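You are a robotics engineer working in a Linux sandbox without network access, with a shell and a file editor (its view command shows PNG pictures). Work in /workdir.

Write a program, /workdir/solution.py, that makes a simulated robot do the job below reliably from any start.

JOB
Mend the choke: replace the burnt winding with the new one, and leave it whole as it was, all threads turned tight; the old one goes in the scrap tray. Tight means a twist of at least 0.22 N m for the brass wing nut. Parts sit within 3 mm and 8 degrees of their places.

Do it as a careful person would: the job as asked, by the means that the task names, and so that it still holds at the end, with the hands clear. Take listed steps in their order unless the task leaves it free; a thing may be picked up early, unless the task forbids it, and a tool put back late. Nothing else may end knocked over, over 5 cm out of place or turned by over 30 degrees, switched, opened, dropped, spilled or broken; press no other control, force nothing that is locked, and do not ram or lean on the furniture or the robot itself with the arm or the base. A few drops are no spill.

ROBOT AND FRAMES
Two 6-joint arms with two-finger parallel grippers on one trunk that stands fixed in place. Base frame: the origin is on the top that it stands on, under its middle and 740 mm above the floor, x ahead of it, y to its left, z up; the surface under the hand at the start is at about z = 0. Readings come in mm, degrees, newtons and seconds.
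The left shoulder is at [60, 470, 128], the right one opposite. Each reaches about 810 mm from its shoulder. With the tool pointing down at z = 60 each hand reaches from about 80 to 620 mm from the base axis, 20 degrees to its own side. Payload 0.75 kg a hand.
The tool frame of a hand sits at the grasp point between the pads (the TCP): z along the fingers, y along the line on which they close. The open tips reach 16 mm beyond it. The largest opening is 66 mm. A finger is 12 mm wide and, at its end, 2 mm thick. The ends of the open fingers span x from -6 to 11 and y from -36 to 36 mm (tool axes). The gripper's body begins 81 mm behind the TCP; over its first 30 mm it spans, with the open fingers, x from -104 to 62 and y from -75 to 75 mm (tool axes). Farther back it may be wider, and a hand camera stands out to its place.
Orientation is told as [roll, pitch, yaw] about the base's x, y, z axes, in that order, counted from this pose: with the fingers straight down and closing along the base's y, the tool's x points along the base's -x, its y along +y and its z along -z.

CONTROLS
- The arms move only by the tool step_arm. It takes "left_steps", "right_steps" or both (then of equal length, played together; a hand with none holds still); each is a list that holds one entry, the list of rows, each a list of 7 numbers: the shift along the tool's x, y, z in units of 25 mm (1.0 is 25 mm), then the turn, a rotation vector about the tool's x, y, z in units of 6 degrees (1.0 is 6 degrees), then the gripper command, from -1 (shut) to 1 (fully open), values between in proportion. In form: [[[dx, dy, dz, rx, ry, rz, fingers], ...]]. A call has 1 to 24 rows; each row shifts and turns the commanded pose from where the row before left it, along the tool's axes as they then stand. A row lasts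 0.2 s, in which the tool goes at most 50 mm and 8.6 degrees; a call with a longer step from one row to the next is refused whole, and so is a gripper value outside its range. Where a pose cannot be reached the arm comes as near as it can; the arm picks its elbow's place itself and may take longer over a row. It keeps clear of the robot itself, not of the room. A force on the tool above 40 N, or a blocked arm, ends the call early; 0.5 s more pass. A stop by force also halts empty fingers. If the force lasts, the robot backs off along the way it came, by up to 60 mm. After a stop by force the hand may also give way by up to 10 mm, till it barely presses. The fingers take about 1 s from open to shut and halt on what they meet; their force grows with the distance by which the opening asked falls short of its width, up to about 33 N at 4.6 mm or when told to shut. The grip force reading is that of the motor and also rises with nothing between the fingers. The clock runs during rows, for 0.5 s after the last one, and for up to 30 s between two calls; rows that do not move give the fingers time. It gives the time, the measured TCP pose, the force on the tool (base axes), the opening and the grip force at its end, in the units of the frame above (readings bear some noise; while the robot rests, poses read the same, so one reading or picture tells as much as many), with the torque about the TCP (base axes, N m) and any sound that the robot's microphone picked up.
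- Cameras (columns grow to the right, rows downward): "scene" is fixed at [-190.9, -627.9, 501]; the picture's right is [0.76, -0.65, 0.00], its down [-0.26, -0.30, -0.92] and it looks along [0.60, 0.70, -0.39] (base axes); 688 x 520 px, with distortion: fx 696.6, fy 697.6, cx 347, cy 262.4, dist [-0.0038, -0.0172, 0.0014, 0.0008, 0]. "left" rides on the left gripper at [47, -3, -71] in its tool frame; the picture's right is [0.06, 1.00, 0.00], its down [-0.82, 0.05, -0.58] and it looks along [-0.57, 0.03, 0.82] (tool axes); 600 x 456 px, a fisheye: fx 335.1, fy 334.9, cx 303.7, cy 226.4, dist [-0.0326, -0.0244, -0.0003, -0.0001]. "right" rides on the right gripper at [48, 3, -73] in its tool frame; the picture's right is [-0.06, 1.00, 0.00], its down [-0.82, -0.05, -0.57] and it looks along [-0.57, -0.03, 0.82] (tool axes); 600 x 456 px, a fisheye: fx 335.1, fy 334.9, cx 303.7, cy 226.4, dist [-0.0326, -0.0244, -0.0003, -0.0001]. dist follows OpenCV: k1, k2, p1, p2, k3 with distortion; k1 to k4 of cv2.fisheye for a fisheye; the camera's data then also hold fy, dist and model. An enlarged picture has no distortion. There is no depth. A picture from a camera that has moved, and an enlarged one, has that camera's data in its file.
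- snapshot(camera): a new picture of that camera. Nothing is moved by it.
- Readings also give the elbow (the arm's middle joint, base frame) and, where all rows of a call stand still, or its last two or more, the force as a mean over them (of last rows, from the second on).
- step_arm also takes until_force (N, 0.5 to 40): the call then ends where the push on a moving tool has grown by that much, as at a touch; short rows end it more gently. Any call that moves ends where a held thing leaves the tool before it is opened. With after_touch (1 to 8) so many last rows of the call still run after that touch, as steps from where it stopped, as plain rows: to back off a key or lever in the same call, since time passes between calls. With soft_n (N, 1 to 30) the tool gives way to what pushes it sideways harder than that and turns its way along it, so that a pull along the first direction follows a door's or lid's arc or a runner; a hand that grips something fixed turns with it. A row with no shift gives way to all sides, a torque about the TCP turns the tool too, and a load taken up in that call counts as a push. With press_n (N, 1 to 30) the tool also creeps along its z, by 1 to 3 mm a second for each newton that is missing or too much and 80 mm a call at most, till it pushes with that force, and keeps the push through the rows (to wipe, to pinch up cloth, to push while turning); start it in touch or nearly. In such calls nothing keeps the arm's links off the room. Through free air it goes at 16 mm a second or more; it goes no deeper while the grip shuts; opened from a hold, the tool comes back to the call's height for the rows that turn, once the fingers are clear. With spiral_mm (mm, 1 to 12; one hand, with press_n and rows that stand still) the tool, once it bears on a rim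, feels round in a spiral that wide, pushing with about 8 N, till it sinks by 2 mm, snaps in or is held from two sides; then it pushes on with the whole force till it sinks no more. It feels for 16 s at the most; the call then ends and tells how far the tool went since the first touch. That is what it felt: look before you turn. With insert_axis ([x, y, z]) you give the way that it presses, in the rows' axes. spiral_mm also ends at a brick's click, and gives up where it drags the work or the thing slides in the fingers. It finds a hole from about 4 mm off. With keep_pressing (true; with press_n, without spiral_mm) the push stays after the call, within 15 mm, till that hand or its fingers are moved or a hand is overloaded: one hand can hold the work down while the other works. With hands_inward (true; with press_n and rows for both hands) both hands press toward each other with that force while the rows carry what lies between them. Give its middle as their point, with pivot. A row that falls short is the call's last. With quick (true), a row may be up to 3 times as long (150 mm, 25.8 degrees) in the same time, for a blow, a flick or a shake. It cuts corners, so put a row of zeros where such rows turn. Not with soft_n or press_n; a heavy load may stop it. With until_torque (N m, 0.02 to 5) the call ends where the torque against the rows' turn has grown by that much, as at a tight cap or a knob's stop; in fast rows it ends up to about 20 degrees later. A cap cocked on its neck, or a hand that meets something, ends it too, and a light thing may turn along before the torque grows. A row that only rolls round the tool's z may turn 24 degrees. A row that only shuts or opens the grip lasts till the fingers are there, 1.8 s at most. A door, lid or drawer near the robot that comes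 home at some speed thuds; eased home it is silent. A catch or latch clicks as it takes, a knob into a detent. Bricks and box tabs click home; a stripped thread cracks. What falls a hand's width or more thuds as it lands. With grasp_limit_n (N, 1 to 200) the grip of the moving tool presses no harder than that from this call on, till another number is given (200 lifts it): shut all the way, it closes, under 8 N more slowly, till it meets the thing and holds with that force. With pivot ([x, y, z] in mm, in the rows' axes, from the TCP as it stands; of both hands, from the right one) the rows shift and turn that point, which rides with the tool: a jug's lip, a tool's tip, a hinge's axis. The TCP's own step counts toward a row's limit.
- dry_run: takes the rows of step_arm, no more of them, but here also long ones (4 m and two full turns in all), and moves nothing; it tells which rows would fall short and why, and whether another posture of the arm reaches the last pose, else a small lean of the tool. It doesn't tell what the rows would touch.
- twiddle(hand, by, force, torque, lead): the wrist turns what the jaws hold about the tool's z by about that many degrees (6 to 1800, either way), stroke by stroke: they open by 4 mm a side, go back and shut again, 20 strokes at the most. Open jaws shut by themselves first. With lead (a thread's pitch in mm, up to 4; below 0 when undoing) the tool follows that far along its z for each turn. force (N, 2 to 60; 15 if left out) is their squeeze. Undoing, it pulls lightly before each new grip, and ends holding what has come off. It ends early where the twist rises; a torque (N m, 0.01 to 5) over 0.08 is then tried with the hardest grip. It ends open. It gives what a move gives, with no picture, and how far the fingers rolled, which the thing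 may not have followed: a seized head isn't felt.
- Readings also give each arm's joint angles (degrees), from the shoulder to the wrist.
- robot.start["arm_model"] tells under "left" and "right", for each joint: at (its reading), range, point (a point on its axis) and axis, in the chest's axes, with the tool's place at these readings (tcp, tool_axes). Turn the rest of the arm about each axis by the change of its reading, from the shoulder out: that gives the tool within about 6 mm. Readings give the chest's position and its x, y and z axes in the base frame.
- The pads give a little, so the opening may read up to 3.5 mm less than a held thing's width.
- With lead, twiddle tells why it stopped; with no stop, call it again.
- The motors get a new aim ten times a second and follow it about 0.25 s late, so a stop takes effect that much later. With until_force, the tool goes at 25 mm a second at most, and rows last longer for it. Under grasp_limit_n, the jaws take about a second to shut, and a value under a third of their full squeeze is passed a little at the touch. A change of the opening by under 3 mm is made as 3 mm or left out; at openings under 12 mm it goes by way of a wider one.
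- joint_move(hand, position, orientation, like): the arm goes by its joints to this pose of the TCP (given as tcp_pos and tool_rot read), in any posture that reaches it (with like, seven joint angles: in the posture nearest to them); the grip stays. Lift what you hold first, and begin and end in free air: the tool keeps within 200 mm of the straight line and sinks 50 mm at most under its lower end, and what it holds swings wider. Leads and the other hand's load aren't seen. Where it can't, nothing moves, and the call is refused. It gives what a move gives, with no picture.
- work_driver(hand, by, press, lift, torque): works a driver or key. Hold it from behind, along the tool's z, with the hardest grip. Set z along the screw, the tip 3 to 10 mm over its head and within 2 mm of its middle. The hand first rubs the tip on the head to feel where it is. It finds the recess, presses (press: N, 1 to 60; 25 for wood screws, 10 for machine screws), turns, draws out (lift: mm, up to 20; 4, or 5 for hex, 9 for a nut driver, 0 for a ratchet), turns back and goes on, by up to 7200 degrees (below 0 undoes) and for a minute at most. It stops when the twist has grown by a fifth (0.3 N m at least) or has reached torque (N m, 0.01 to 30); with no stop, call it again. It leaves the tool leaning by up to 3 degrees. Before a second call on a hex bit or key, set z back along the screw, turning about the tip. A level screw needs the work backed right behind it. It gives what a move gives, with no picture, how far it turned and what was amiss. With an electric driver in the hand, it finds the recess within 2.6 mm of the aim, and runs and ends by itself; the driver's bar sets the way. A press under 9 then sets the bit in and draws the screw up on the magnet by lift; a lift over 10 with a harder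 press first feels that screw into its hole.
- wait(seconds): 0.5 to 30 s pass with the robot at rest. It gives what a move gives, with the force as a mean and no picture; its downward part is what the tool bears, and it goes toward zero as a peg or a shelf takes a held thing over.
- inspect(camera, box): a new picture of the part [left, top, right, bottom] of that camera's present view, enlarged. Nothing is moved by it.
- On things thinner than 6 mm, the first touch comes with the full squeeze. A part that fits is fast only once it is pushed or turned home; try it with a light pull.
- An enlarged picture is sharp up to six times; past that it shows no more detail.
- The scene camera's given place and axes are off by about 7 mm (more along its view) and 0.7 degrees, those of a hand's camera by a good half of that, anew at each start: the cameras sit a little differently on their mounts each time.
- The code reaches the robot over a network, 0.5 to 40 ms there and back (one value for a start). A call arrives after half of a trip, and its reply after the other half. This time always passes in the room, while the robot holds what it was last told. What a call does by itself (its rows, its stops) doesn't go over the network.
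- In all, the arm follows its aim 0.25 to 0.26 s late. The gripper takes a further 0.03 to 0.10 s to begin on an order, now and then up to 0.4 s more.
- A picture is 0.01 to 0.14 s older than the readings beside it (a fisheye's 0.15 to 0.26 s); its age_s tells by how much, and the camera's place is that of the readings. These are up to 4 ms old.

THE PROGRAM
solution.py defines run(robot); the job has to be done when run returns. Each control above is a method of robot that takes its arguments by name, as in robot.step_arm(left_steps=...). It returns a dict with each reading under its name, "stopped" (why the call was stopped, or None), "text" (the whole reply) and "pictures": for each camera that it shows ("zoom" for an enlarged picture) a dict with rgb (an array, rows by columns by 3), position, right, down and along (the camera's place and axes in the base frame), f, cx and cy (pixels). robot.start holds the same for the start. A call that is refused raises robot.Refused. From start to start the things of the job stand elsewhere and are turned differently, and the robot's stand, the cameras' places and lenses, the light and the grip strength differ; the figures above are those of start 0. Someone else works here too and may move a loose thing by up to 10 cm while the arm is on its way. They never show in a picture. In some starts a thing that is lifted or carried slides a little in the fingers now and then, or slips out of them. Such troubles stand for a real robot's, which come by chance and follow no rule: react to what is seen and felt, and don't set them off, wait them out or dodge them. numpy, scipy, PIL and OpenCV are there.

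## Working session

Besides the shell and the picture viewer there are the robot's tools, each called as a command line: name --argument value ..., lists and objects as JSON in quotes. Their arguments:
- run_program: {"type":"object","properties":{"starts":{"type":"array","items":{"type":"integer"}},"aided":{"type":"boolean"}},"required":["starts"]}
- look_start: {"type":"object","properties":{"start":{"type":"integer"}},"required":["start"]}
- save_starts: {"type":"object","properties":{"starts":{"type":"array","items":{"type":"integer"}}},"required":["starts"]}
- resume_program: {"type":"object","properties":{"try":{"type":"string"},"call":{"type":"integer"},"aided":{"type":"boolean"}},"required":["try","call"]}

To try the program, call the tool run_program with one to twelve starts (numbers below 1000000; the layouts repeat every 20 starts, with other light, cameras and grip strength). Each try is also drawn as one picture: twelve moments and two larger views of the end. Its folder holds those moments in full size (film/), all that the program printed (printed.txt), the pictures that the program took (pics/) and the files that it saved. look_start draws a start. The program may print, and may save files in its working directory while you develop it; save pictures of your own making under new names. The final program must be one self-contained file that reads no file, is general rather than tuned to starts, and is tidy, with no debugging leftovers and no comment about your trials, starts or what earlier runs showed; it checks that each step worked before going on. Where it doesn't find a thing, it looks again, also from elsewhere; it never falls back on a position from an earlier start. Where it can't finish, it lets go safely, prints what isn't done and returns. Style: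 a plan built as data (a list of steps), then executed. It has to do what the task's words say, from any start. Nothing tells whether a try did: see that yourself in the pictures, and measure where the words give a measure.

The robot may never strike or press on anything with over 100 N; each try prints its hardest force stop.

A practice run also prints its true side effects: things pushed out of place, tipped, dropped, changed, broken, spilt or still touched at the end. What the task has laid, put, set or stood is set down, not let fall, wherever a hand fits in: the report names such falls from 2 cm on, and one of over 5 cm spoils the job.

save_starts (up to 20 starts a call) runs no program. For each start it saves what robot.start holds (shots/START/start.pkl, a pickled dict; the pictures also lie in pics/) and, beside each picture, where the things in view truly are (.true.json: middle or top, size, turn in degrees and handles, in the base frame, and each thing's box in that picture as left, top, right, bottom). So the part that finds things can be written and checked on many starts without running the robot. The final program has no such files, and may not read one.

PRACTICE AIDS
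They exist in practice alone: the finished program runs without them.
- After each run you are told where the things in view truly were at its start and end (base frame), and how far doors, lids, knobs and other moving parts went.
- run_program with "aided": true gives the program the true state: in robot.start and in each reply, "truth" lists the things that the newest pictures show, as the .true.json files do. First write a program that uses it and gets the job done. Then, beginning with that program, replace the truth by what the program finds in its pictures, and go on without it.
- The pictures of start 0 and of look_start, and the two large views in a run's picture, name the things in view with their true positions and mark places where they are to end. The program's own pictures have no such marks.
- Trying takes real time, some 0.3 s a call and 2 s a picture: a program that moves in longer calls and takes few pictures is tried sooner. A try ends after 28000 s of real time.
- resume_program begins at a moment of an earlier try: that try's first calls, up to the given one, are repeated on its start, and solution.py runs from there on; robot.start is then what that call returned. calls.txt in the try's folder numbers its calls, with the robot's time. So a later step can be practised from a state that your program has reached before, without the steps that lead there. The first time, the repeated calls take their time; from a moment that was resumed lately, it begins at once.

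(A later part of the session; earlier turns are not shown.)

View /workdir/runs/012_start20/film.png

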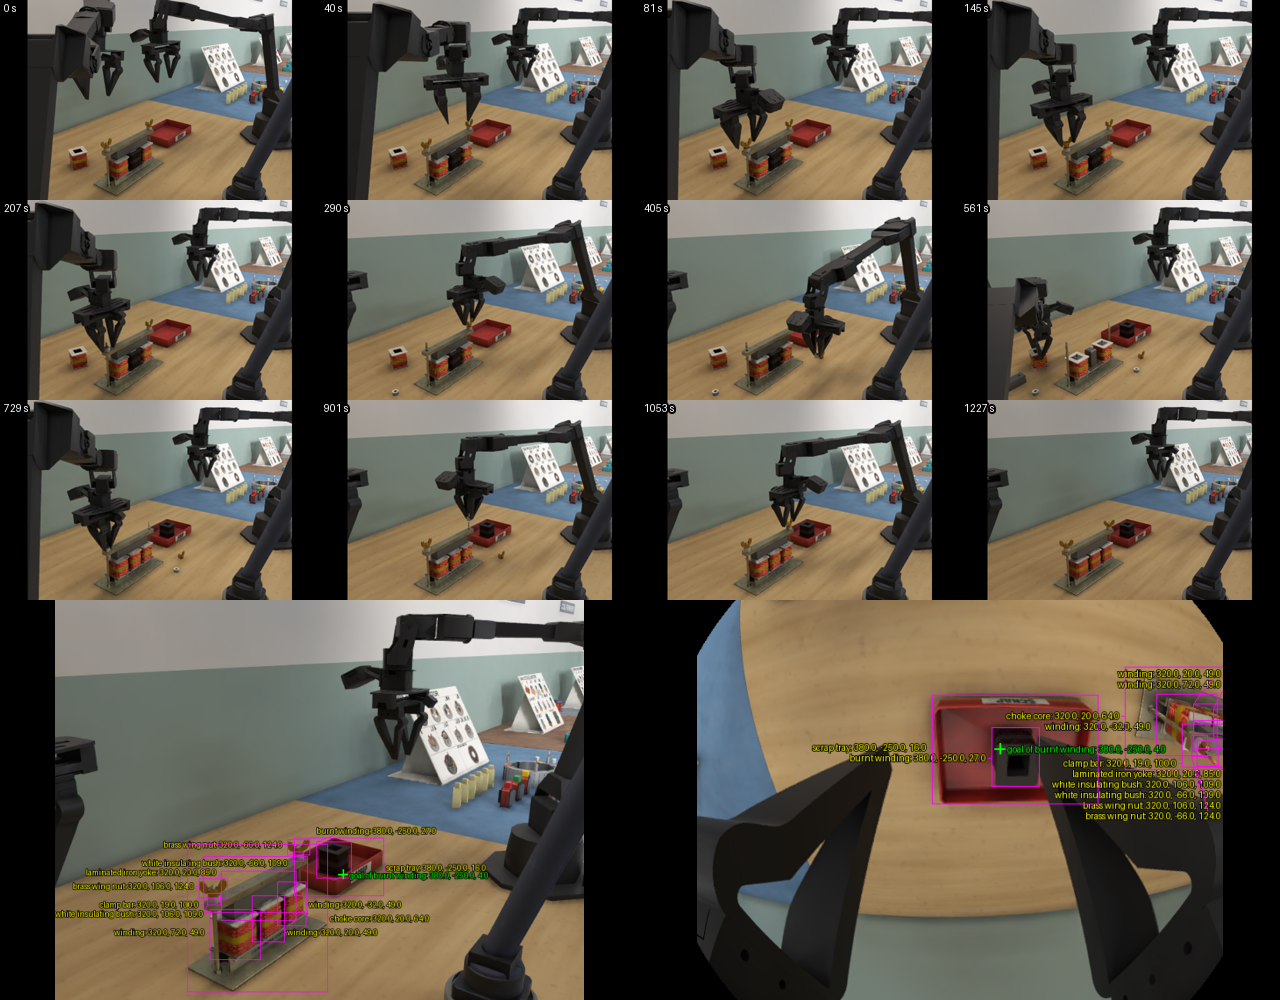

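```bash
cd /workdir && sed -n '725,797p' runs/012_start20/log.txt | grep -v "drive\|locate" | cut -c1-200; echo; sed -n '705,775p' runs/012_start27/log.txt | grep -v "drive\|locate" | cut -c1-200
```

```text
  see right nut 0.77 67.31 [-0.01  0.19 -0.2   0.02  0.02  0.6 ] o140.jpg err [0.2 0.  0.1] ttilt 0 at [307.1 -92.7 115.4] yaw -81.0 tilt 0.0
  stroke 180.00 179.61 46.52 32.90 [ 0.   -0.06  0.07] 114.86
  see right nut 0.80 65.84 [ 0.02 -0.14 -0.04 -0.03  0.03  0.79] o141.jpg err [ 0.1  0.1 -0.5] ttilt 0 at [307.1 -92.7 114.8] yaw 100.2 tilt 0.0
  stroke 180.00 179.91 45.30 32.90 [-0.07  0.12  0.09] 114.32
  see right nut 0.78 65.21 [0.   0.19 0.06 0.02 0.01 0.19] o142.jpg err [0.2 0.  0.1] ttilt 0 at [307.1 -92.7 114.4] yaw -79.6 tilt 0.0
  !! 742 step_arm stopped in row 6 (right hand): the torque grew by the amount asked; the commanded pose is now the measured one | t: 1105.1 right joints allow a turn about the tool's z of: [220.0, -1
  stroke 180.00 83.91 -50.39 32.90 [-0.11  0.   -0.17] 114.16
  see right nut 0.76 58.22 [ 0.08 -0.29 -0.34  0.04  0.02  0.72] o143.jpg err [-0.2  0.3 -0.5] ttilt 0 at [306.8 -92.5 113.8] yaw -162.7 tilt 0.0
  stroke -150 -149.08 -20.40 32.90 [-0.22  0.23 -0.08] 114.23
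  see right nut 0.77 158.13 [-0.16 -0.67  1.22 -0.37 -0.05  0.85] o144.jpg err [-0.3 -0.5  1.1] ttilt 0 at [306.6 -93.4 115.4] yaw -12.8 tilt 0.4
STEP tighten left nut call 751 t 1116.8
  see left nut 0.75 162.04 [ 0.07 -0.45 -0.4  -0.21  0.11 -0.1 ] o145.jpg err [-0.4 -0.1  0.1] ttilt 0 at [308.3  79.2 115.4] yaw -89.9 tilt 0.2
  stroke 120 119.10 -63.84 32.90 [0.   0.17 0.07] 115.05
  see left nut 0.76 62.35 [ 0.    0.21 -0.37  0.11 -0.01  0.05] o146.jpg err [-0.1 -0.2 -0.6] ttilt 0 at [308.7  79.1 114.7] yaw 151.1 tilt 0.1
  stroke 120 119.32 -2.91 32.90 [0.   0.25 0.03] 114.35
  stroke 120 119.52 -122.74 32.90 [-0.27 -0.01  0.13] 114.02
  see left nut 0.79 62.43 [-0.   -0.03  0.16 -0.06 -0.   -0.11] o147.jpg err [-0.   0.  -0.1] ttilt 0 at [308.7  79.2 114.2] yaw -87.9 tilt 0.1
  !! 773 step_arm stopped in row 10 (left hand): the torque grew by the amount asked; the commanded pose is now the measured one | t: 1168.5 left joints allow a turn about the tool's z of: [190.0, -16
  stroke 120 42.96 15.02 32.90 [ 0.15  0.19 -0.33] 114.05
  stroke 3 0.52 14.50 32.90 [0.3  0.07 0.29] 114.05
  stroke 3 2.60 11.89 32.90 [0.09 0.25 0.34] 114.05
  see left nut 0.79 154.52 [ 0.26 -0.47  0.78 -0.26  0.21  2.81] o148.jpg err [-0.5  0.1  0.5] ttilt 0 at [308.3  79.4 114.8] yaw -131.1 tilt 0.3
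STEP tighten right nut call 780 t 1175.9
  see right nut 0.76 155.57 [-0.1  -0.73 -0.02 -0.36  0.04  0.01] o149.jpg err [-0.2 -0.6  1.1] ttilt 0 at [306.7 -93.4 115.4] yaw -12.8 tilt 0.4
  !! 787 step_arm stopped in row 22 (right hand): the torque grew by the amount asked; the commanded pose is now the measured one | t: 1195.3 right joints allow a turn about the tool's z of: [80.0, -2
  stroke 120 113.10 91.79 32.90 [-0.22  0.1  -0.28] 115.11
  stroke 3 0.30 92.08 32.90 [ 0.25 -0.19  0.35] 115.11
  see right nut 0.74 154.01 [ 0.01 -0.44 -0.59 -0.11  0.04  2.3 ] o150.jpg err [-0.4  0.2  0.2] ttilt 0 at [306.6 -92.5 114.5] yaw -123.9 tilt 0.1
STEP tighten left nut call 793 t 1201.0
  see left nut 0.78 159.81 [ 0.15 -0.61  0.29 -0.23  0.22  0.15] o151.jpg err [-0.6  0.2  0.8] ttilt 0 at [308.2  79.5 115.1] yaw -131.0 tilt 0.3
  !! 800 step_arm stopped in row 4 (left hand): the torque grew by the amount asked; the commanded pose is now the measured one | t: 1214.7 left joints allow a turn about the tool's z of: [180.0, -160
  stroke 120 3.58 10.41 32.90 [-0.16 -0.13 -0.27] 115.10
  stroke 3 0.54 9.87 32.90 [ 0.1  -0.02  0.38] 115.10
  see left nut 0.77 156.96 [ 0.18 -0.52 -0.18 -0.2   0.21  4.12] o152.jpg err [-0.5  0.2  0.6] ttilt 0 at [308.3  79.5 114.9] yaw -131.0 tilt 0.3
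STEP clear call 806 t 1220.6
END call 809 t 1226.8

  see right nut 0.80 66.14 [ 0.05 -0.26 -0.03  0.06  0.06  0.24] o141.jpg err [ 0.3  0.1 -0.3] ttilt 0 at [374.7 -10.4 115. ] yaw 96.4 tilt 0.1
  stroke 180.00 179.58 47.77 32.80 [-0.03 -0.09  0.05] 114.52
  see right nut 0.77 66.10 [-0.08  0.24 -0.05 -0.04 -0.1   0.29] o142.jpg err [0.2 0.1 0.2] ttilt 0 at [374.7 -10.3 114.5] yaw -82.9 tilt 0.1
  !! 712 step_arm stopped in row 10 (right hand): the torque grew by the amount asked; the commanded pose is now the measured one | t: 1064.7 right joints allow a turn about the tool's z of: [170.0, -
  stroke 180.00 138.80 6.22 32.80 [ 0.15 -0.16 -0.23] 114.08
  stroke -150 -150.01 -143.61 32.80 [-0.25  0.07 -0.05] 114.50
  see right nut 0.73 157.82 [-0.02  0.63  0.64  0.01 -0.04  1.65] o143.jpg err [0.6 0.2 0.8] ttilt 0 at [375.  -10.2 115.1] yaw -70.0 tilt 0.0
STEP tighten left nut call 721 t 1075.9
  see left nut 0.76 162.72 [ 0.12 -0.3  -0.87 -0.27  0.04 -0.12] o144.jpg err [-0.2 -0.1 -0.1] ttilt 0 at [383.  161.2 115.2] yaw -89.5 tilt 0.3
  stroke 120 119.47 -72.89 32.80 [-0.27 -0.16  0.06] 114.83
  see left nut 0.81 61.98 [-0.    0.21 -0.14  0.06  0.07 -0.9 ] o145.jpg err [ 0.9 -0.2 -0.6] ttilt 0 at [383.2 161.1 114.7] yaw 150.1 tilt 0.1
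  stroke 120 119.59 -13.51 32.80 [ 0.29 -0.02  0.05] 114.35
  see left nut 0.81 61.80 [-0.08 -0.17 -0.12 -0.11 -0.17  0.15] o146.jpg err [ 1.  -0.2 -0.1] ttilt 0 at [383.3 161.1 114.2] yaw 30.7 tilt 0.2
  stroke 120 119.49 47.01 32.80 [ 0.16 -0.01  0.1 ] 113.90
  !! 743 step_arm stopped in row 12 (left hand): the torque grew by the amount asked; the commanded pose is now the measured one | t: 1128.4 left joints allow a turn about the tool's z of: [160.0, -18
  stroke 120 55.12 -8.19 32.80 [ 0.19  0.17 -0.3 ] 113.75
  stroke 3 0.32 -8.52 32.80 [-0.26 -0.14  0.31] 113.75
  stroke 3 2.50 -11.02 32.80 [-0.21 -0.1   0.33] 113.74
  see left nut 0.77 157.74 [ 0.15 -0.59  1.13 -0.24  0.14  1.63] o147.jpg err [0.5 0.3 0.6] ttilt 0 at [382.8 161.7 114.9] yaw -145.1 tilt 0.3
STEP tighten right nut call 750 t 1135.4
  see right nut 0.77 165.58 [-0.11  0.18  1.   -0.55  0.07  0.32] o148.jpg err [0.2 0.2 1.8] ttilt 0 at [374.6 -10.3 116.1] yaw -69.7 tilt 0.6
  see right nut 0.74 49.55 [ 0.01  0.27 -1.84 -0.09  0.05 -0.68] o149.jpg err [0.3 0.1 0. ] ttilt 0 at [374.7 -10.4 114.3] yaw -70.4 tilt 0.1
  !! 758 step_arm stopped in row 19 (right hand): the torque grew by the amount asked; the commanded pose is now the measured one | t: 1156.0 right joints allow a turn about the tool's z of: [220.0, -
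  stroke 120 96.74 -48.18 32.80 [ 0.16 -0.04 -0.31] 114.04
  stroke 3 0.06 -48.12 32.80 [0.11 0.03 0.37] 114.04
  see right nut 0.76 157.99 [ 0.01  0.08  1.52  0.29 -0.07  1.11] o150.jpg err [ 0.  -0.   1.3] ttilt 0 at [374.5 -10.5 115.6] yaw -166.1 tilt 0.3
STEP tighten left nut call 764 t 1161.7
  see left nut 0.77 158.62 [ 0.18 -0.63  0.18 -0.24  0.18 -0.05] o151.jpg err [0.5 0.3 0.8] ttilt 0 at [382.8 161.7 115.1] yaw -145.2 tilt 0.3
  !! 770 step_arm stopped in row 4 (left hand): the torque grew by the amount asked; the commanded pose is now the measured one | t: 1174.4 left joints allow a turn about the tool's z of: [160.0, -180
  stroke 120 3.79 -12.78 32.80 [ 0.15  0.08 -0.35] 115.04
  stroke 3 -0.10 -12.68 32.80 [-0.15 -0.22  0.3 ] 115.04
  stroke 3 3.11 -15.78 32.80 [-0.04 -0.04  0.33] 115.03
  see left nut 0.77 159.39 [ 0.13 -0.62  0.06 -0.24  0.16  6.61] o152.jpg err [0.6 0.4 0.8] ttilt 0 at [382.9 161.8 115.1] yaw -145.3 tilt 0.3
STEP clear call 777 t 1181.3
END call 780 t 1187.2
```

```bash
cd /workdir && grep -n "STEP\|AGAIN\|!!\|END\|^move" runs/012_start32/log.txt | cut -c1-200; grep -n "STEP\|AGAIN\|!!\|END\|^move" runs/012_start25/log.txt | cut -c1-200
```

```text
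1:STEP survey call 0 t 0
40:STEP undo left nut call 21 t 40.7
110:STEP park left nut call 103 t 183.6
111:move left nut left [295. 120.   0.] -102.65
123:STEP park left bush call 114 t 199.2
124:move left bush left [235.  90.   0.] -92.01
147:STEP undo right nut call 137 t 230.1
208:STEP park right nut call 210 t 364.0
209:move right nut right [ 280. -195.    0.] -90.22
221:STEP park right bush call 221 t 379.5
222:move right bush right [ 250. -120.    0.] -92.01
244:STEP park bar call 243 t 406.1
245:move bar right [ 190. -240.    0.] -92.01
260:  !! 260 step_arm stopped in row 6 (right hand): the held thing left the tool; the commanded pose is now the measured one | t: 429.4 right joints allow a turn about the tool's z of: [210.0, -140.0
262:AGAIN the right hand was stopped
263:AGAIN the bar has slipped out
269:move bar right [ 190. -240.    0.] -92.22
287:AGAIN the choke is not seen at its place
290:move bar right [ 190. -240.    0.] -92.15
294:AGAIN the bar is not seen at its place
297:move bar right [ 190. -240.    0.] -92.15
301:AGAIN the bar is not seen at its place
304:move bar right [ 190. -240.    0.] -92.15
308:AGAIN the bar is not seen at its place
311:move bar right [ 190. -240.    0.] -92.15
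315:AGAIN the bar is not seen at its place
318:move bar right [ 190. -240.    0.] -92.15
322:AGAIN the bar is not seen at its place
323:STEP clear call 311 t 493.4
325:END call 314 t 501.0
1:STEP survey call 0 t 0
59:STEP undo left nut call 41 t 75.1
128:STEP park left nut call 122 t 220.0
129:move left nut left [310. 210.   0.] -110.05
141:STEP park left bush call 133 t 235.0
142:move left bush left [235. 195.   0.] -96.91
165:STEP undo right nut call 156 t 264.3
224:STEP park right nut call 227 t 395.4
225:move right nut right [ 190. -120.    0.] -100.63
237:STEP park right bush call 238 t 410.7
238:move right bush right [ 355. -105.    0.] -96.91
261:STEP park bar call 262 t 444.9
262:move bar right [ 430. -165.    0.] -96.91
291:STEP park yoke call 291 t 485.0
292:move yoke left [385. 270.   0.] -96.91
318:STEP scrap burnt winding call 318 t 527.6
319:move burnt winding right [ 302.64 -243.84    4.  ] -96.58
349:STEP seat new winding call 350 t 577.8
350:move new winding left [275.82  31.52  26.  ] -96.91
390:STEP seat yoke call 387 t 629.8
391:move yoke left [275.82  31.52  74.  ] -96.91
434:STEP seat bar call 429 t 681.8
435:move bar right [275.82  31.52  96.  ] -96.91
479:STEP seat left bush call 470 t 736.2
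480:move left bush left [286.17 116.9  105.  ] -96.91
514:STEP seat left nut call 502 t 775.5
515:STEP clear call 502 t 775.5
517:END call 505 t 808.7
```

```bash
cd /workdir && sed -n '244,325p' runs/012_start32/log.txt | cut -c1-250 | sed 's/dq \[.*F/F/'
```

```text
STEP park bar call 243 t 406.1
move bar right [ 190. -240.    0.] -92.01
   drive r t=414 mv [100.2  86.   97.1] miss [ 0.15 -1.26  2.1   0.1  -0.2  -0.05] F [-6.7, -10.0, -3.9] 
  locate 0.72 182.03 [ 0.24 -0.41  0.41 -0.09  0.16  0.04]
  see bar 0.83 203.39 [ 0.08 -0.03  0.35  0.03 -0.34 -0.02] o048.jpg err [-0.  -0.1 -0.2] ttilt 0 at [350.7 -39.7  96.3] yaw -92.0 tilt 0.3
   drive r t=416 mv [ -0.1   0.9 -18.9] miss [-0.12 -0.38  2.7   0.2  -0.21  0.  ] F [-3.3, -4.0, -1.1] 
   drive r t=417 mv [ 0.1  0.4 -2.7] miss [-0.18  0.35 -1.71  0.04  0.11 -0.  ] F [-5.0, -5.2, -3.5] 
  locate 0.76 141.61 [ 0.19  0.03 -0.05 -0.07 -0.06  0.03]
  see bar 0.88 213.12 [ 0.01  0.03  0.12 -0.01 -0.14  0.01] o049.jpg err [-0.  -0.1 -0. ] ttilt 0 at [350.7 -39.8  96.5] yaw -92.0 tilt 0.5
   drive r t=419 mv [ 0.4 -0.3  1.7] miss [ 0.09  0.05  2.25  0.08 -0.08 -0.01] F [-7.8, -11.4, -3.4] 
   drive r t=421 mv [-0.1 -0.  -2.2] miss [ 0.15 -0.45 -2.38 -0.04 -0.03 -0.04] F [-0.3, 1.0, -0.4] 
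   drive r t=422 mv [-0.2  0.5  2.4] miss [-0.24 -0.78 -1.18 -0.18  0.07 -0.02] F [-7.5, -9.8, -4.1] 
   drive r t=423 mv [0.2 0.8 1.2] miss [ 0.73  0.58  1.62  0.17 -0.27  0.03] F [3.0, 5.1, 2.8] 
   drive r t=425 mv [-0.7 -0.6 -1.6] miss [-0.4  -0.47 -1.46 -0.25  0.13  0.04] F [-2.8, -5.2, -1.8] 
   drive r t=426 mv [0.4 0.5 1.5] miss [ 0.82  1.08  0.63  0.21 -0.19  0.03] F [6.7, 8.5, 2.6] 
  shut 19.50
  !! 260 step_arm stopped in row 6 (right hand): the held thing left the tool; the commanded pose is now the measured one | t: 429.4 right joints allow a turn about the tool's z of: [210.0, -140.0] stopped in row 6 (right hand): the held thing left t
   drive r t=429 mv [ 0.2 -0.1 35.5] miss [-0.13  0.18 -4.75  0.36 -0.33 -0.13] F [0.5, 1.4, 1.4] the right hand was stopped
AGAIN the right hand was stopped
AGAIN the bar has slipped out
   drive r t=434 mv [-32.5 -54.7  68.2] miss [-1.43 -0.85  8.01  1.15 -0.61  0.2 ] F [3.2, 3.2, 0.7] 
  locate 0.65 158.14 [-0.03 -0.3  -1.32  0.2  -0.05  0.  ]
   drive r t=436 mv [ 1.4  1.2 -9.2] miss [-1.1  -0.68  3.02  0.03 -0.09  0.22] F [-1.3, -1.3, -1.6] 
  locate 0.65 165.42 [-0.14 -0.21 -0.02  0.01  0.01 -0.02]
  found bar [0.74] 187.08 o050.jpg err [-0.9  0.2  1.2] ttilt 0 at [350.8 -39.5  97.7] yaw -92.2 tilt 0.8
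move bar right [ 190. -240.    0.] -92.22
   drive r t=440 mv [ 33.1  54.  -82.8] miss [-0.38  1.15  3.46  0.2  -0.18 -0.11] F [-3.4, -4.1, -1.1] 
  locate 0.73 183.81 [ 0.    0.36  1.01 -0.14  0.04  0.1 ]
  see bar 0.81 200.60 [ 0.14  0.47 -1.33 -0.06  0.22  0.1 ] o051.jpg err [-0.4  0.1 -0.1] ttilt 0 at [351.3 -39.7  96.4] yaw -92.1 tilt 0.5
   drive r t=442 mv [  0.7  -1.  -22.6] miss [-1.51 -1.1  -5.72 -0.58  0.21  0.07] F [-3.2, -5.1, -5.2] 
   drive r t=443 mv [1.5 1.1 5.7] miss [ 0.11 -0.52  4.9   0.47 -0.29  0.08] F [-5.5, -5.9, -2.0] 
   drive r t=445 mv [-0.1  0.5 -4.9] miss [-0.03  0.36  3.62  0.1  -0.06  0.08] F [-6.7, -8.9, -4.7] 
   drive r t=446 mv [ 0.  -0.4 -3.6] miss [-0.61  0.21 -0.57  0.07  0.12 -0.23] F [-0.1, 0.3, -2.4] 
  locate 0.75 140.39 [ 0.32 -0.19  0.22 -0.07 -0.07  0.  ]
  see bar 0.86 213.65 [-0.18  0.01 -0.38 -0.04  0.21  0.01] o052.jpg err [-0.4  0.2 -0.5] ttilt 0 at [351.3 -39.5  96. ] yaw -92.1 tilt 0.3
   drive r t=448 mv [ 0.9 -0.3  0.4] miss [ 0.44  0.27 -2.34  0.1  -0.07 -0.25] F [1.3, 1.3, -1.0] 
   drive r t=449 mv [-0.4 -0.3  2.3] miss [ 0.44  0.14  0.05  0.02 -0.1   0.07] F [2.1, 3.4, 1.1] 
  shut 19.50
   drive r t=454 mv [ 0.2 -0.1 36. ] miss [ 0.06  0.13  6.11  0.34 -0.24 -0.01] F [-9.6, -14.2, -8.6] 
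   drive r t=455 mv [-0.1 -0.1 -6.1] miss [ 0.51  0.59  5.06  0.36 -0.29 -0.02] F [-8.8, -11.5, -7.5] 
   drive r t=457 mv [-0.5 -0.6 -5.1] miss [ 0.64  0.94  4.01  0.4  -0.29 -0.02] F [6.1, 8.4, 1.2] 
  locate 0.83 34.77 [ 0.06  0.16  0.02  0.03  0.07 -0.07]
  locate 0.83 34.77 [ 0.07  0.17  0.02  0.03  0.07 -0.07]
AGAIN the choke is not seen at its place
   drive r t=462 mv [-32.9 -55.5  56.1] miss [ 0.43  1.56 -0.46  0.24 -0.02  0.07] F [0.5, 0.7, -1.3] 
  locate 0.78 141.75 [-0.46 -0.33 -1.55  0.12 -0.04  0.05]
move bar right [ 190. -240.    0.] -92.15
   drive r t=466 mv [ 33.   53.3 -42. ] miss [-0.74  1.42  0.14  0.11 -0.01  0.12] F [7.9, 11.3, 4.4] 
  locate 0.84 77.64 [0.38 1.14 0.6  0.04 0.02 0.04]
  see bar 0.37 168.42 [ -1.27  -2.94 -23.77  -0.42  -0.78   0.13] o053.jpg err [ -2.1   2.1 -23.3] ttilt 1 at [349.7 -36.6 113.2] yaw -92.0 tilt 0.6
AGAIN the bar is not seen at its place
   drive r t=469 mv [-32.8 -55.7  41.5] miss [-0.39  0.67  0.06 -0.04  0.08  0.07] F [-3.6, -6.0, -4.9] 
  locate 0.78 142.39 [-0.45 -1.19 -0.8  -0.02  0.   -0.03]
move bar right [ 190. -240.    0.] -92.15
   drive r t=473 mv [ 33.9  53.7 -41.6] miss [ 0.84  0.1  -0.21 -0.12 -0.03 -0.02] F [0.0, 0.1, -1.5] 
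  locate 0.80 90.22 [ 0.39  0.12  0.8  -0.06  0.01  0.03]
  see bar 0.23 216.38 [ 0.34 -1.08  5.15  0.32 -0.87  0.23] o054.jpg err [-0.6  0.3  5.6] ttilt 1 at [351.3 -38.4 142.1] yaw -91.9 tilt 1.0
AGAIN the bar is not seen at its place
   drive r t=476 mv [-34.4 -55.5  41.8] miss [ 0.11  0.43  0.35  0.22 -0.16  0.15] F [0.9, 2.4, 0.7] 
  locate 0.76 134.54 [ 0.01  0.12 -1.39  0.01 -0.01 -0.02]
move bar right [ 190. -240.    0.] -92.15
   drive r t=480 mv [ 33.8  55.1 -42.1] miss [ 0.12 -0.56  5.16  0.17 -0.    0.01] F [-3.7, -5.2, -1.7] 
  locate 0.79 88.70 [-0.04  0.06  0.91 -0.04  0.07  0.02]
  see bar 0.21 214.64 [ 0.54 -1.21  6.24  0.36 -1.22  0.28] o055.jpg err [-0.7  0.2  6.7] ttilt 1 at [351.1 -38.6 143.2] yaw -91.9 tilt 1.3
AGAIN the bar is not seen at its place
   drive r t=483 mv [-34.1 -54.9  36.4] miss [-0.2   1.74 -2.38 -0.05  0.11  0.07] F [5.1, 7.3, 3.3] 
  locate 0.76 131.57 [ 0.17 -0.22 -0.64  0.04 -0.09  0.06]
move bar right [ 190. -240.    0.] -92.15
   drive r t=486 mv [ 34.3  53.7 -38.8] miss [-0.53  0.01  0.95 -0.12  0.07  0.02] F [-9.3, -11.7, -6.7] 
  locate 0.83 72.49 [-0.09 -0.29  0.92 -0.04  0.09 -0.06]
  see bar 0.23 215.67 [ 0.38 -1.36  5.23  0.37 -1.1   0.27] o056.jpg err [-0.9  0.3  5.7] ttilt 1 at [351.  -38.4 142.2] yaw -91.9 tilt 1.2
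AGAIN the bar is not seen at its place
   drive r t=490 mv [-33.6 -55.8  40.5] miss [-0.04  1.56 -1.57  0.28 -0.03 -0.11] F [4.5, 8.3, 4.3] 
  locate 0.77 137.86 [-0.22  0.33 -0.97  0.11 -0.08 -0.01]
move bar right [ 190. -240.    0.] -92.15
   drive r t=493 mv [ 33.9  54.3 -39.8] miss [ 0.01  0.09 -3.98 -0.14  0.15  0.05] F [9.5, 13.1, 5.3] 
  locate 0.82 73.10 [ 0.14 -0.04  0.29 -0.01  0.1   0.01]
  see bar 0.23 216.74 [ 0.26 -1.22  3.71  0.27 -1.03  0.23] o057.jpg err [-0.7  0.4  4.2] ttilt 1 at [351.1 -38.3 140.7] yaw -91.9 tilt 1.1
AGAIN the bar is not seen at its place
STEP clear call 311 t 493.4
   drive r t=500 mv [ -83.2 -296.    65.3] miss [-2.46 -0.24 -0.31  0.64 -0.19 -0.01] F [0.5, 0.9, 3.0] 
END call 314 t 501.0
```

View /workdir/runs/012_start32/film.png

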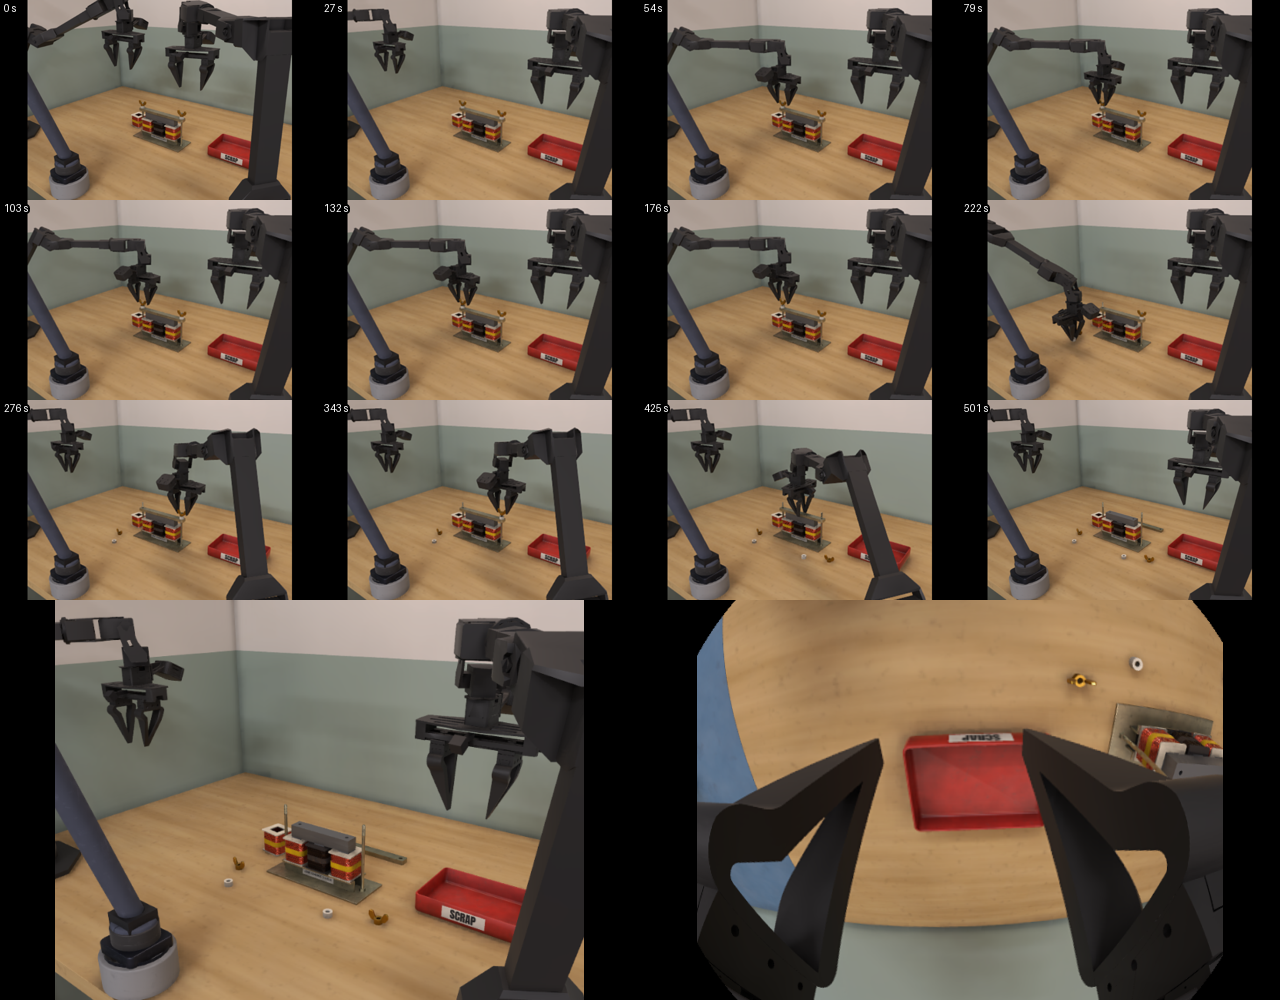

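```bash
cd /workdir && cat dev/data.py && sed -n '1,58p' runs/012_start25/log.txt | cut -c1-200 | sed 's/dq \[.*F/F/' && sed -n '495,517p' runs/012_start25/log.txt | cut -c1-200 | sed 's/dq \[.*F/F/'; ls runs/012_start25 | grep -v "^o[0-9]"
```

```text
import os; os.environ['OMP_NUM_THREADS']='1'
import sys; sys.path.insert(0,'/workdir')
import pickle, numpy as np, cv2
from lib import *
np.set_printoptions(precision=2, suppress=True, linewidth=200)
def load(run):
    return {d['name'][:-4]:d for d in pickle.load(open(f'/workdir/runs/{run}/data.pkl','rb'))}
def sight_of(d):
    if 'sight' not in d:
        vs=[View({**p,'rgb':cv2.imdecode(p['rgb'],1)}) for p in d['pics']]
        s=Sight(vs[0],d['camera']); s.views=vs; d['sight']=s
    return d['sight']
def blinds_of(d,*but):
    P=make_parts()
    b=[(gripper_shape(round(d['opening'])),d['tool'],1.2)]+[(P[n].shape,T,0) for n,T in d['things'].items() if n not in but]
    return b if 'core' in but or d['choke'] is None else b+[(CORE,d['choke'],0)]
def overlay(sight, items, blinds=(), k=1, views=None):
    ims = []
    for v in views or sight.views:
        im = cv2.resize(v.image.clip(0,255).astype(np.uint8),None,fx=k,fy=k,interpolation=cv2.INTER_CUBIC)
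        for i, (sh, T) in enumerate(items):
            P, H, W = sight.pieces(v, sh, T, list(blinds)+[(s,t,0) for s,t in items if t is not T])
            for a, b in zip(sight.pixels(v, apply(T, P-H*.3)), sight.pixels(v, apply(T, P+H*.3))):
                cv2.line(im, tuple((((a+.5)*k-.5)*16).astype(int)), tuple((((b+.5)*k-.5)*16).astype(int)), [(0,255,0),(0,255,255),(255,0,255)][min(i,2)], 1, cv2.LINE_AA, 4)
        ims.append(cv2.copyMakeBorder(im, 0, int(600*k)-im.shape[0], 0, 0, 0))
    return np.hstack(ims)
def save(ims,cols=2,name='/tmp/m.png'):
    h=max(i.shape[0] for i in ims); w=max(i.shape[1] for i in ims)
    ims=[cv2.copyMakeBorder(i,0,h-i.shape[0],0,w-i.shape[1],0) for i in ims]
    while len(ims)%cols: ims.append(ims[0]*0)
    cv2.imwrite(name,np.vstack([np.hstack(ims[i:i+cols]) for i in range(0,len(ims),cols)])[...,::-1])
def scan(recs, make, x0, steps, doubt, but=None, T=None, rounds=3):
    """coordinate search on shape parameters"""
    def f(x):
        sh=make(*x); tot=0
        for d in recs:
            s=sight_of(d); t=d['T'] if T is None else T(d)
            fit=s.refine(s.views,sh,t,t,doubt,blinds_of(d,but or d['part']),widths=(2,1.2)); tot+=fit.score
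        return tot/len(recs)
    x=np.array(x0,float); best=f(x); st=np.array(steps,float)
    for r in range(rounds):
        for i in range(len(x)):
            if not st[i]: continue
            for sg in (1,-1):
                imp=False
                while True:
                    y=x.copy(); y[i]+=sg*st[i]; v=f(y)
                    if v>best+1e-5: x,best,imp=y,v,True
                    else: break
                if imp: break
        st/=2
    return x,best
STEP survey call 0 t 0
mount 0.95 [ 0.2   4.12 -1.24 -0.27  0.59 -0.21]
mount 0.97 [-1.57 -0.24 -1.78 -0.13  0.24 -0.02]
    candidate 0.75 236.50 0.91 0.54 [283.31  33.8   -9.38] -91.85
    candidate 0.82 224.43 0.67 0.61 [275.82  31.52  10.64] -96.91
choke at [275.82  31.52   0.  ] -96.91
  locate 0.81 114.10 [ 0.18 -0.52 -0.22  0.21  0.23 -0.08]
   drive l t=8 mv [-68.6 197.1 -15.7] miss [ 0.65 -0.67  0.89 -0.5  -0.4   0.01] dq [-0.09 -0.23  0.03  0.16 -0.42 -0.08] bias [ 0.    0.74  0.05 -0.02  0.1   0.  ] band [0.12 0.98 0.37 0.14 0.17 0.13
   drive r t=12 mv [-119.2  183.4  -34.6] miss [ 0.96  1.7  -1.55  0.07 -0.09 -0.08] dq [-0.03  0.34 -0.25 -0.07 -0.19  0.03] bias [ 0.    0.51  0.06  0.01  0.07 -0.  ] band [0.12 0.97 0.37 0.14 0.17 
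  locate 0.75 189.88 [-17.52 -10.94  -4.26  -0.62  -0.09   0.14]
   drive r t=16 mv [ 56.3 -81.5 -17.1] miss [ 0.94  0.82 -0.84 -0.13 -0.26 -0.09] dq [ 0.07  0.23 -0.18 -0.29 -0.06  0.17] bias [ 0.    0.41  0.12  0.06  0.1  -0.01] band [0.12 1.   0.37 0.14 0.17 0.1
  locate 0.79 191.16 [-1.03 -1.08  0.37 -0.25 -0.01 -0.07]
    candidate 0.83 50.36 0.87 0.69 [433.77 144.19  -2.13] -179.96
    candidate 0.83 50.31 0.87 0.67 [434.22 144.55  -2.49] -0.03
    candidate 0.79 50.01 0.83 0.68 [434.94 145.15  -2.9 ] -89.10
    candidate 0.79 50.04 0.83 0.66 [434.87 145.    -2.76] -89.11
  found new winding [0.73 0.63] 302.22 o001.jpg err [-0.8 -0.4  0.4] ttilt 0 at [431.3 142.2   0.4] yaw -0.6 tilt 0.4
   drive r t=21 mv [-20.3  54.5  -9.2] miss [ 1.16 -0.77  1.72  0.06  0.14  0.03] F [
  locate 0.83 204.89 [ 0.22 -0.82  0.31  0.04  0.22  0.12]
    candidate 0.74 35.00 0.55 0.90 [ 304.33 -247.72   -1.67] -97.30
    candidate 0.64 34.43 0.49 0.84 [ 281.46 -218.81   -0.19] 172.87
    candidate 0.74 35.08 0.55 0.90 [ 303.96 -247.65   -1.1 ] -97.40
    candidate 0.44 35.73 0.48 0.74 [ 278.83 -211.95   -0.8 ] -15.49
   drive r t=27 mv [  76.1 -306.6   45.4] miss [-1.84  1.58 -0.27  0.13  0.    0.13] dq [ 0.39 -0.21  0.24  0.12 -0.11  0.26] bias [-0.01  0.57  0.06 -0.    0.07  0.01] band [0.13 1.01 0.36 0.13 0.17 
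   drive l t=31 mv [ -93.5 -298.6  -20.9] miss [ 0.67  0.77  0.51  0.1  -0.22  0.04] dq [ 0.   -0.09  0.05 -0.24  0.09  0.02] bias [ 0.    0.78  0.04  0.03  0.06 -0.  ] band [0.12 1.   0.37 0.14 0.17 
  locate 0.73 167.21 [-7.17  3.93 -4.7   1.16 -3.84 -0.69]
   drive l t=35 mv [ 44.6  90.8 -18.7] miss [-1.03 -1.21  1.22  0.    0.01  0.26] dq [ 0.2   0.15 -0.43  0.01  0.31  0.44] bias [-0.01  0.73  0.19  0.02 -0.03 -0.05] band [0.12 1.01 0.39 0.14 0.18 0.1
  locate 0.75 214.50 [-2.25  2.37  1.19  0.15  0.31 -0.04]
   drive l t=39 mv [ -3.8 -58.3 -10.6] miss [-0.71 -0.08  0.53  0.19  0.09 -0.16] dq [ 0.08  0.12 -0.27  0.02  0.36 -0.1 ] bias [-0.03  0.71  0.25  0.01 -0.12 -0.03] band [0.12 1.   0.38 0.14 0.17 0.1
  locate 0.75 172.41 [-0.48  0.21 -0.07  0.21 -0.11  0.06]
   drive l t=42 mv [29.7 19.4 19.7] miss [-0.2  -0.14  1.84 -0.17 -0.18  0.05] dq [ 0.08 -0.14 -0.15 -0.1   0.07  0.11] bias [-0.04  0.78  0.31  0.04 -0.14 -0.05] band [0.12 0.98 0.37 0.14 0.17 0.14] 
  locate 0.74 187.87 [ 0.12 -0.21  0.56 -0.    0.16  0.09]
   drive l t=44 mv [ 0.2 -0.  -1.3] miss [-0.62  0.28  1.14 -0.09 -0.13  0.03] dq [ 0.1  -0.2   0.08 -0.09 -0.01  0.13] bias [-0.08  0.93  0.3   0.06 -0.17 -0.09] band [0.13 1.05 0.38 0.14 0.17 0.14] 
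  locate 0.74 193.87 [ 0.48 -0.    0.36  0.01  0.12 -0.01]
    candidate 0.80 41.34 0.57 0.71 [ 303.19 -243.61   -1.21] -96.65
    candidate 0.63 34.07 0.44 0.85 [ 279.14 -214.11    2.38] -6.85
    candidate 0.82 40.17 0.57 0.71 [ 302.64 -242.42   -0.35] -96.81
    candidate 0.63 34.01 0.46 0.80 [ 279.63 -215.2     1.57] 173.16
   drive l t=49 mv [-23.8 -33.7  -1.3] miss [-0.31 -1.17 -1.96  0.17  0.12 -0.12] dq [ 0.06  0.35 -0.18  0.06  0.02 -0.06] bias [-0.09  0.83  0.32  0.05 -0.16 -0.08] band [0.12 1.04 0.38 0.14 0.17 0.1
  locate 0.80 171.91 [-0.3  -0.27 -0.63  0.09  0.01 -0.03]
   drive l t=52 mv [78.4  7.5  1.9] miss [ 0.83 -0.06 -0.59  0.04  0.03 -0.04] dq [-0.09  0.14 -0.12  0.01  0.02 -0.13] bias [-0.08  0.79  0.33  0.05 -0.15 -0.07] band [0.12 1.04 0.38 0.14 0.17 0.14] 
  locate 0.82 84.40 [ 0.83 -0.08  0.73  0.04  0.05 -0.07]
   drive l t=56 mv [-127.6  -37.8   -0.1] miss [ 0.27  0.23  1.81  0.17 -0.29 -0.03] dq [ 0.1   0.11 -0.51 -0.33  0.5  -0.01] bias [-0.09  0.81  0.45  0.12 -0.27 -0.05] band [0.12 1.04 0.37 0.14 0.17 
  locate 0.73 188.47 [-1.13  0.27  0.53 -0.03 -0.38 -0.05]
   drive l t=60 mv [ 99.  195.1   1.9] miss [ 0.56 -0.4  -0.79 -0.34 -0.06  0.09] dq [-0.12 -0.07  0.22  0.14 -0.47 -0.01] bias [-0.07  0.86  0.34  0.09 -0.11 -0.05] band [0.12 1.03 0.37 0.14 0.16 0.1
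  locate 0.76 82.98 [ 0.33  0.8  -0.54  0.19  0.04 -0.08]
   drive l t=64 mv [-121.4  -38.2   -0.9] miss [ 0.45 -0.72 -4.99  0.85  0.01 -0.18] dq [ 0.07  0.75  0.16 -0.19 -0.08 -0.1 ] bias [-0.08  0.53  0.24  0.13 -0.07 -0.03] band [0.12 1.01 0.37 0.14 0.16 
  locate 0.70 117.05 [-0.65  0.14 -0.97 -0.12 -0.09 -0.16]
   drive l t=68 mv [217.2 -79.4   4.3] miss [-0.87  1.73  3.44 -0.3   0.03  0.04] dq [-0.12 -0.6   0.32  0.21  0.05 -0.04] bias [-0.05  0.78  0.2   0.08 -0.14  0.  ] band [0.12 1.02 0.38 0.13 0.16 0.1
  locate 0.75 145.68 [ 0.34 -2.06 -0.56 -0.24 -0.19  0.07]
   drive l t=72 mv [-139.3  233.    22.1] miss [-0.25  0.92 -0.69 -0.35  0.05  0.04] dq [-0.36 -0.31  0.35  0.28 -0.28 -0.29] bias [-0.01  0.95  0.04  0.02 -0.05  0.01] band [0.12 1.   0.37 0.14 0.16 
   drive r t=75 mv [ -6.7 150.5 -25.7] miss [ 0.48  0.62 -1.2   0.02  0.3   0.15] dq [-0.12  0.28 -0.1   0.23  0.02 -0.28] bias [-0.    0.44  0.1  -0.05  0.06  0.04] band [0.13 0.98 0.36 0.13 0.17 0.1
  locate 0.79 147.54 [ 0.03  1.22 -1.22  0.08  0.37  0.03]
    candidate 0.77 88.87 0.99 0.72 [ 301.96 -244.55    1.57] -96.76
    candidate 0.39 64.51 0.68 0.85 [ 259.93 -266.46   -1.93] 173.27
    candidate 0.43 71.98 0.82 0.60 [ 323.35 -275.13   -3.82] 172.76
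    candidate 0.77 88.86 0.99 0.72 [ 301.95 -244.55    1.58] -96.76
  found tray [0.7] 211.22 o002.jpg err [-0.4 -0.2  0.7] ttilt 0 at [ 302.6 -243.8    0.7] yaw -96.6 tilt 0.5
  locate 0.71 43.60 [ 0.47 -0.89 -2.16  0.08 -0.1   0.04]
  see left bush 0.82 54.15 [ 0.11  0.1   0.25 -0.23 -0.2   0.  ] o088.jpg err [-0.9 -0.5  1.6] ttilt 0 at [236.1 193.   17.1] yaw -97.2 tilt 0.6 held [ 0.36 -0.01  0.    0.15  0.34 -0.  ]
   drive l t=762 mv [ 59.7 -70.6 114.3] miss [ 0.29 -0.11  1.78 -0.16  0.09 -0.02] dq [-0.1  -0.08 -0.23  0.16  0.21 -0.17] bias [-0.2   0.95  0.31  0.25 -0.53 -0.29] band [0.13 0.97 0.43 0.11 0.14 0.
  locate 0.76 324.95 [ 0.13  0.86  1.62 -0.12  0.35 -0.18]
  see left bush 0.84 54.19 [-0.02 -0.   -0.03 -0.06  0.14  0.  ] o089.jpg err [-0.6 -1.  -0.4] ttilt 0 at [286.5 115.9 132.1] yaw -96.8 tilt 0.2 held [ 0.36  0.01  0.03  0.    0.4  -0.  ]
  line up [ 0.29 -0.99  0.11  0.09 -0.18  0.14]
   drive l t=764 mv [-0.4  1.  -0.2] miss [ 0.15 -1.33 -0.09 -0.21  0.11  0.18] dq [-0.03  0.16 -0.22  0.2  -0.06  0.12] bias [-0.19  0.86  0.43  0.13 -0.45 -0.35] band [0.13 0.98 0.43 0.11 0.14 0.15]
   drive l t=765 mv [-0.2  1.3  0.1] miss [ 0.35 -0.38  1.12 -0.13  0.02 -0.31] dq [-0.05 -0.03 -0.18  0.08  0.08 -0.39] bias [-0.16  0.89  0.49  0.1  -0.47 -0.24] band [0.13 0.97 0.43 0.11 0.14 0.15]
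   drive l t=766 mv [-0.4  0.4 -1.1] miss [ 0.26 -0.11  0.2  -0.13  0.02 -0.31] dq [-0.06 -0.05  0.03  0.08 -0.11 -0.38] bias [-0.15  0.89  0.49  0.07 -0.44 -0.13] band [0.13 0.97 0.43 0.11 0.14 0.17]
  locate 0.76 326.49 [ 0.16  0.07 -0.27 -0.01  0.09 -0.05]
  see left bush 0.84 54.17 [ 0.   -0.   -0.01 -0.05 -0.12 -0.  ] o090.jpg err [-0.8 -0.2 -0.1] ttilt 0 at [286.4 116.7 132.4] yaw -97.2 tilt 0.3 held [ 0.36  0.01  0.04  0.12  0.45 -0.  ]
  line up [ 0.18 -0.24  0.38 -0.26  0.04 -0.28]
   drive l t=769 mv [ -0.4   0.2 -13.3] miss [-0.18  0.55 -1.09  0.17  0.12  0.11] dq [-0.02  0.08  0.1   0.02  0.03  0.08] bias [-0.15  0.89  0.49  0.07 -0.44 -0.13] band [0.13 0.97 0.43 0.11 0.14 0.
  lowered 120.00 [-0.15  0.6  12.91  0.18  0.1   0.11]
   drive l t=771 mv [ -0.   -0.5 -13.9] miss [-0.19  0.6   0.97  0.25  0.18 -0.15] dq [-0.03  0.03 -0.23  0.05  0.5  -0.23] bias [-0.15  0.89  0.49  0.07 -0.44 -0.13] band [0.13 0.97 0.43 0.11 0.14 0.
  lowered 105.00 [-0.21  0.69 -0.02  0.25  0.16 -0.18]
   drive l t=776 mv [ 0.2 -0.1 17.5] miss [-0.63  1.31  0.02 -0.06 -0.05 -0.09] dq [-0.   -0.33  0.47 -0.02 -0.23 -0.08] bias [-0.15  0.97  0.39  0.07 -0.4  -0.13] band [0.13 0.96 0.45 0.11 0.14 0.17]
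  locate 0.72 508.37 [-0.16  0.16 -0.1  -0.03 -0.18 -0.07]
  see left bush 0.85 80.58 [-0.05  0.24  0.11  0.26  0.   -0.  ] o091.jpg err [-0.1 -0.4 -0.4] ttilt 0 at [286.2 117.5 105.1] yaw -97.1 tilt 0.2
STEP seat left nut call 502 t 775.5
STEP clear call 502 t 775.5
   drive l t=808 mv [-50.7 209.8  97.4] miss [-0.73 -0.63  3.86 -0.2   0.04 -0.2 ] dq [ 0.1  -0.06 -0.7   0.16  0.64 -0.13] bias [-0.15  0.98  0.61  0.05 -0.52 -0.11] band [0.13 0.96 0.45 0.11 0.14 0.
END call 505 t 808.7
calls.txt
data.pkl
film
film.png
log.txt
pics
printed.txt
solution.py
```

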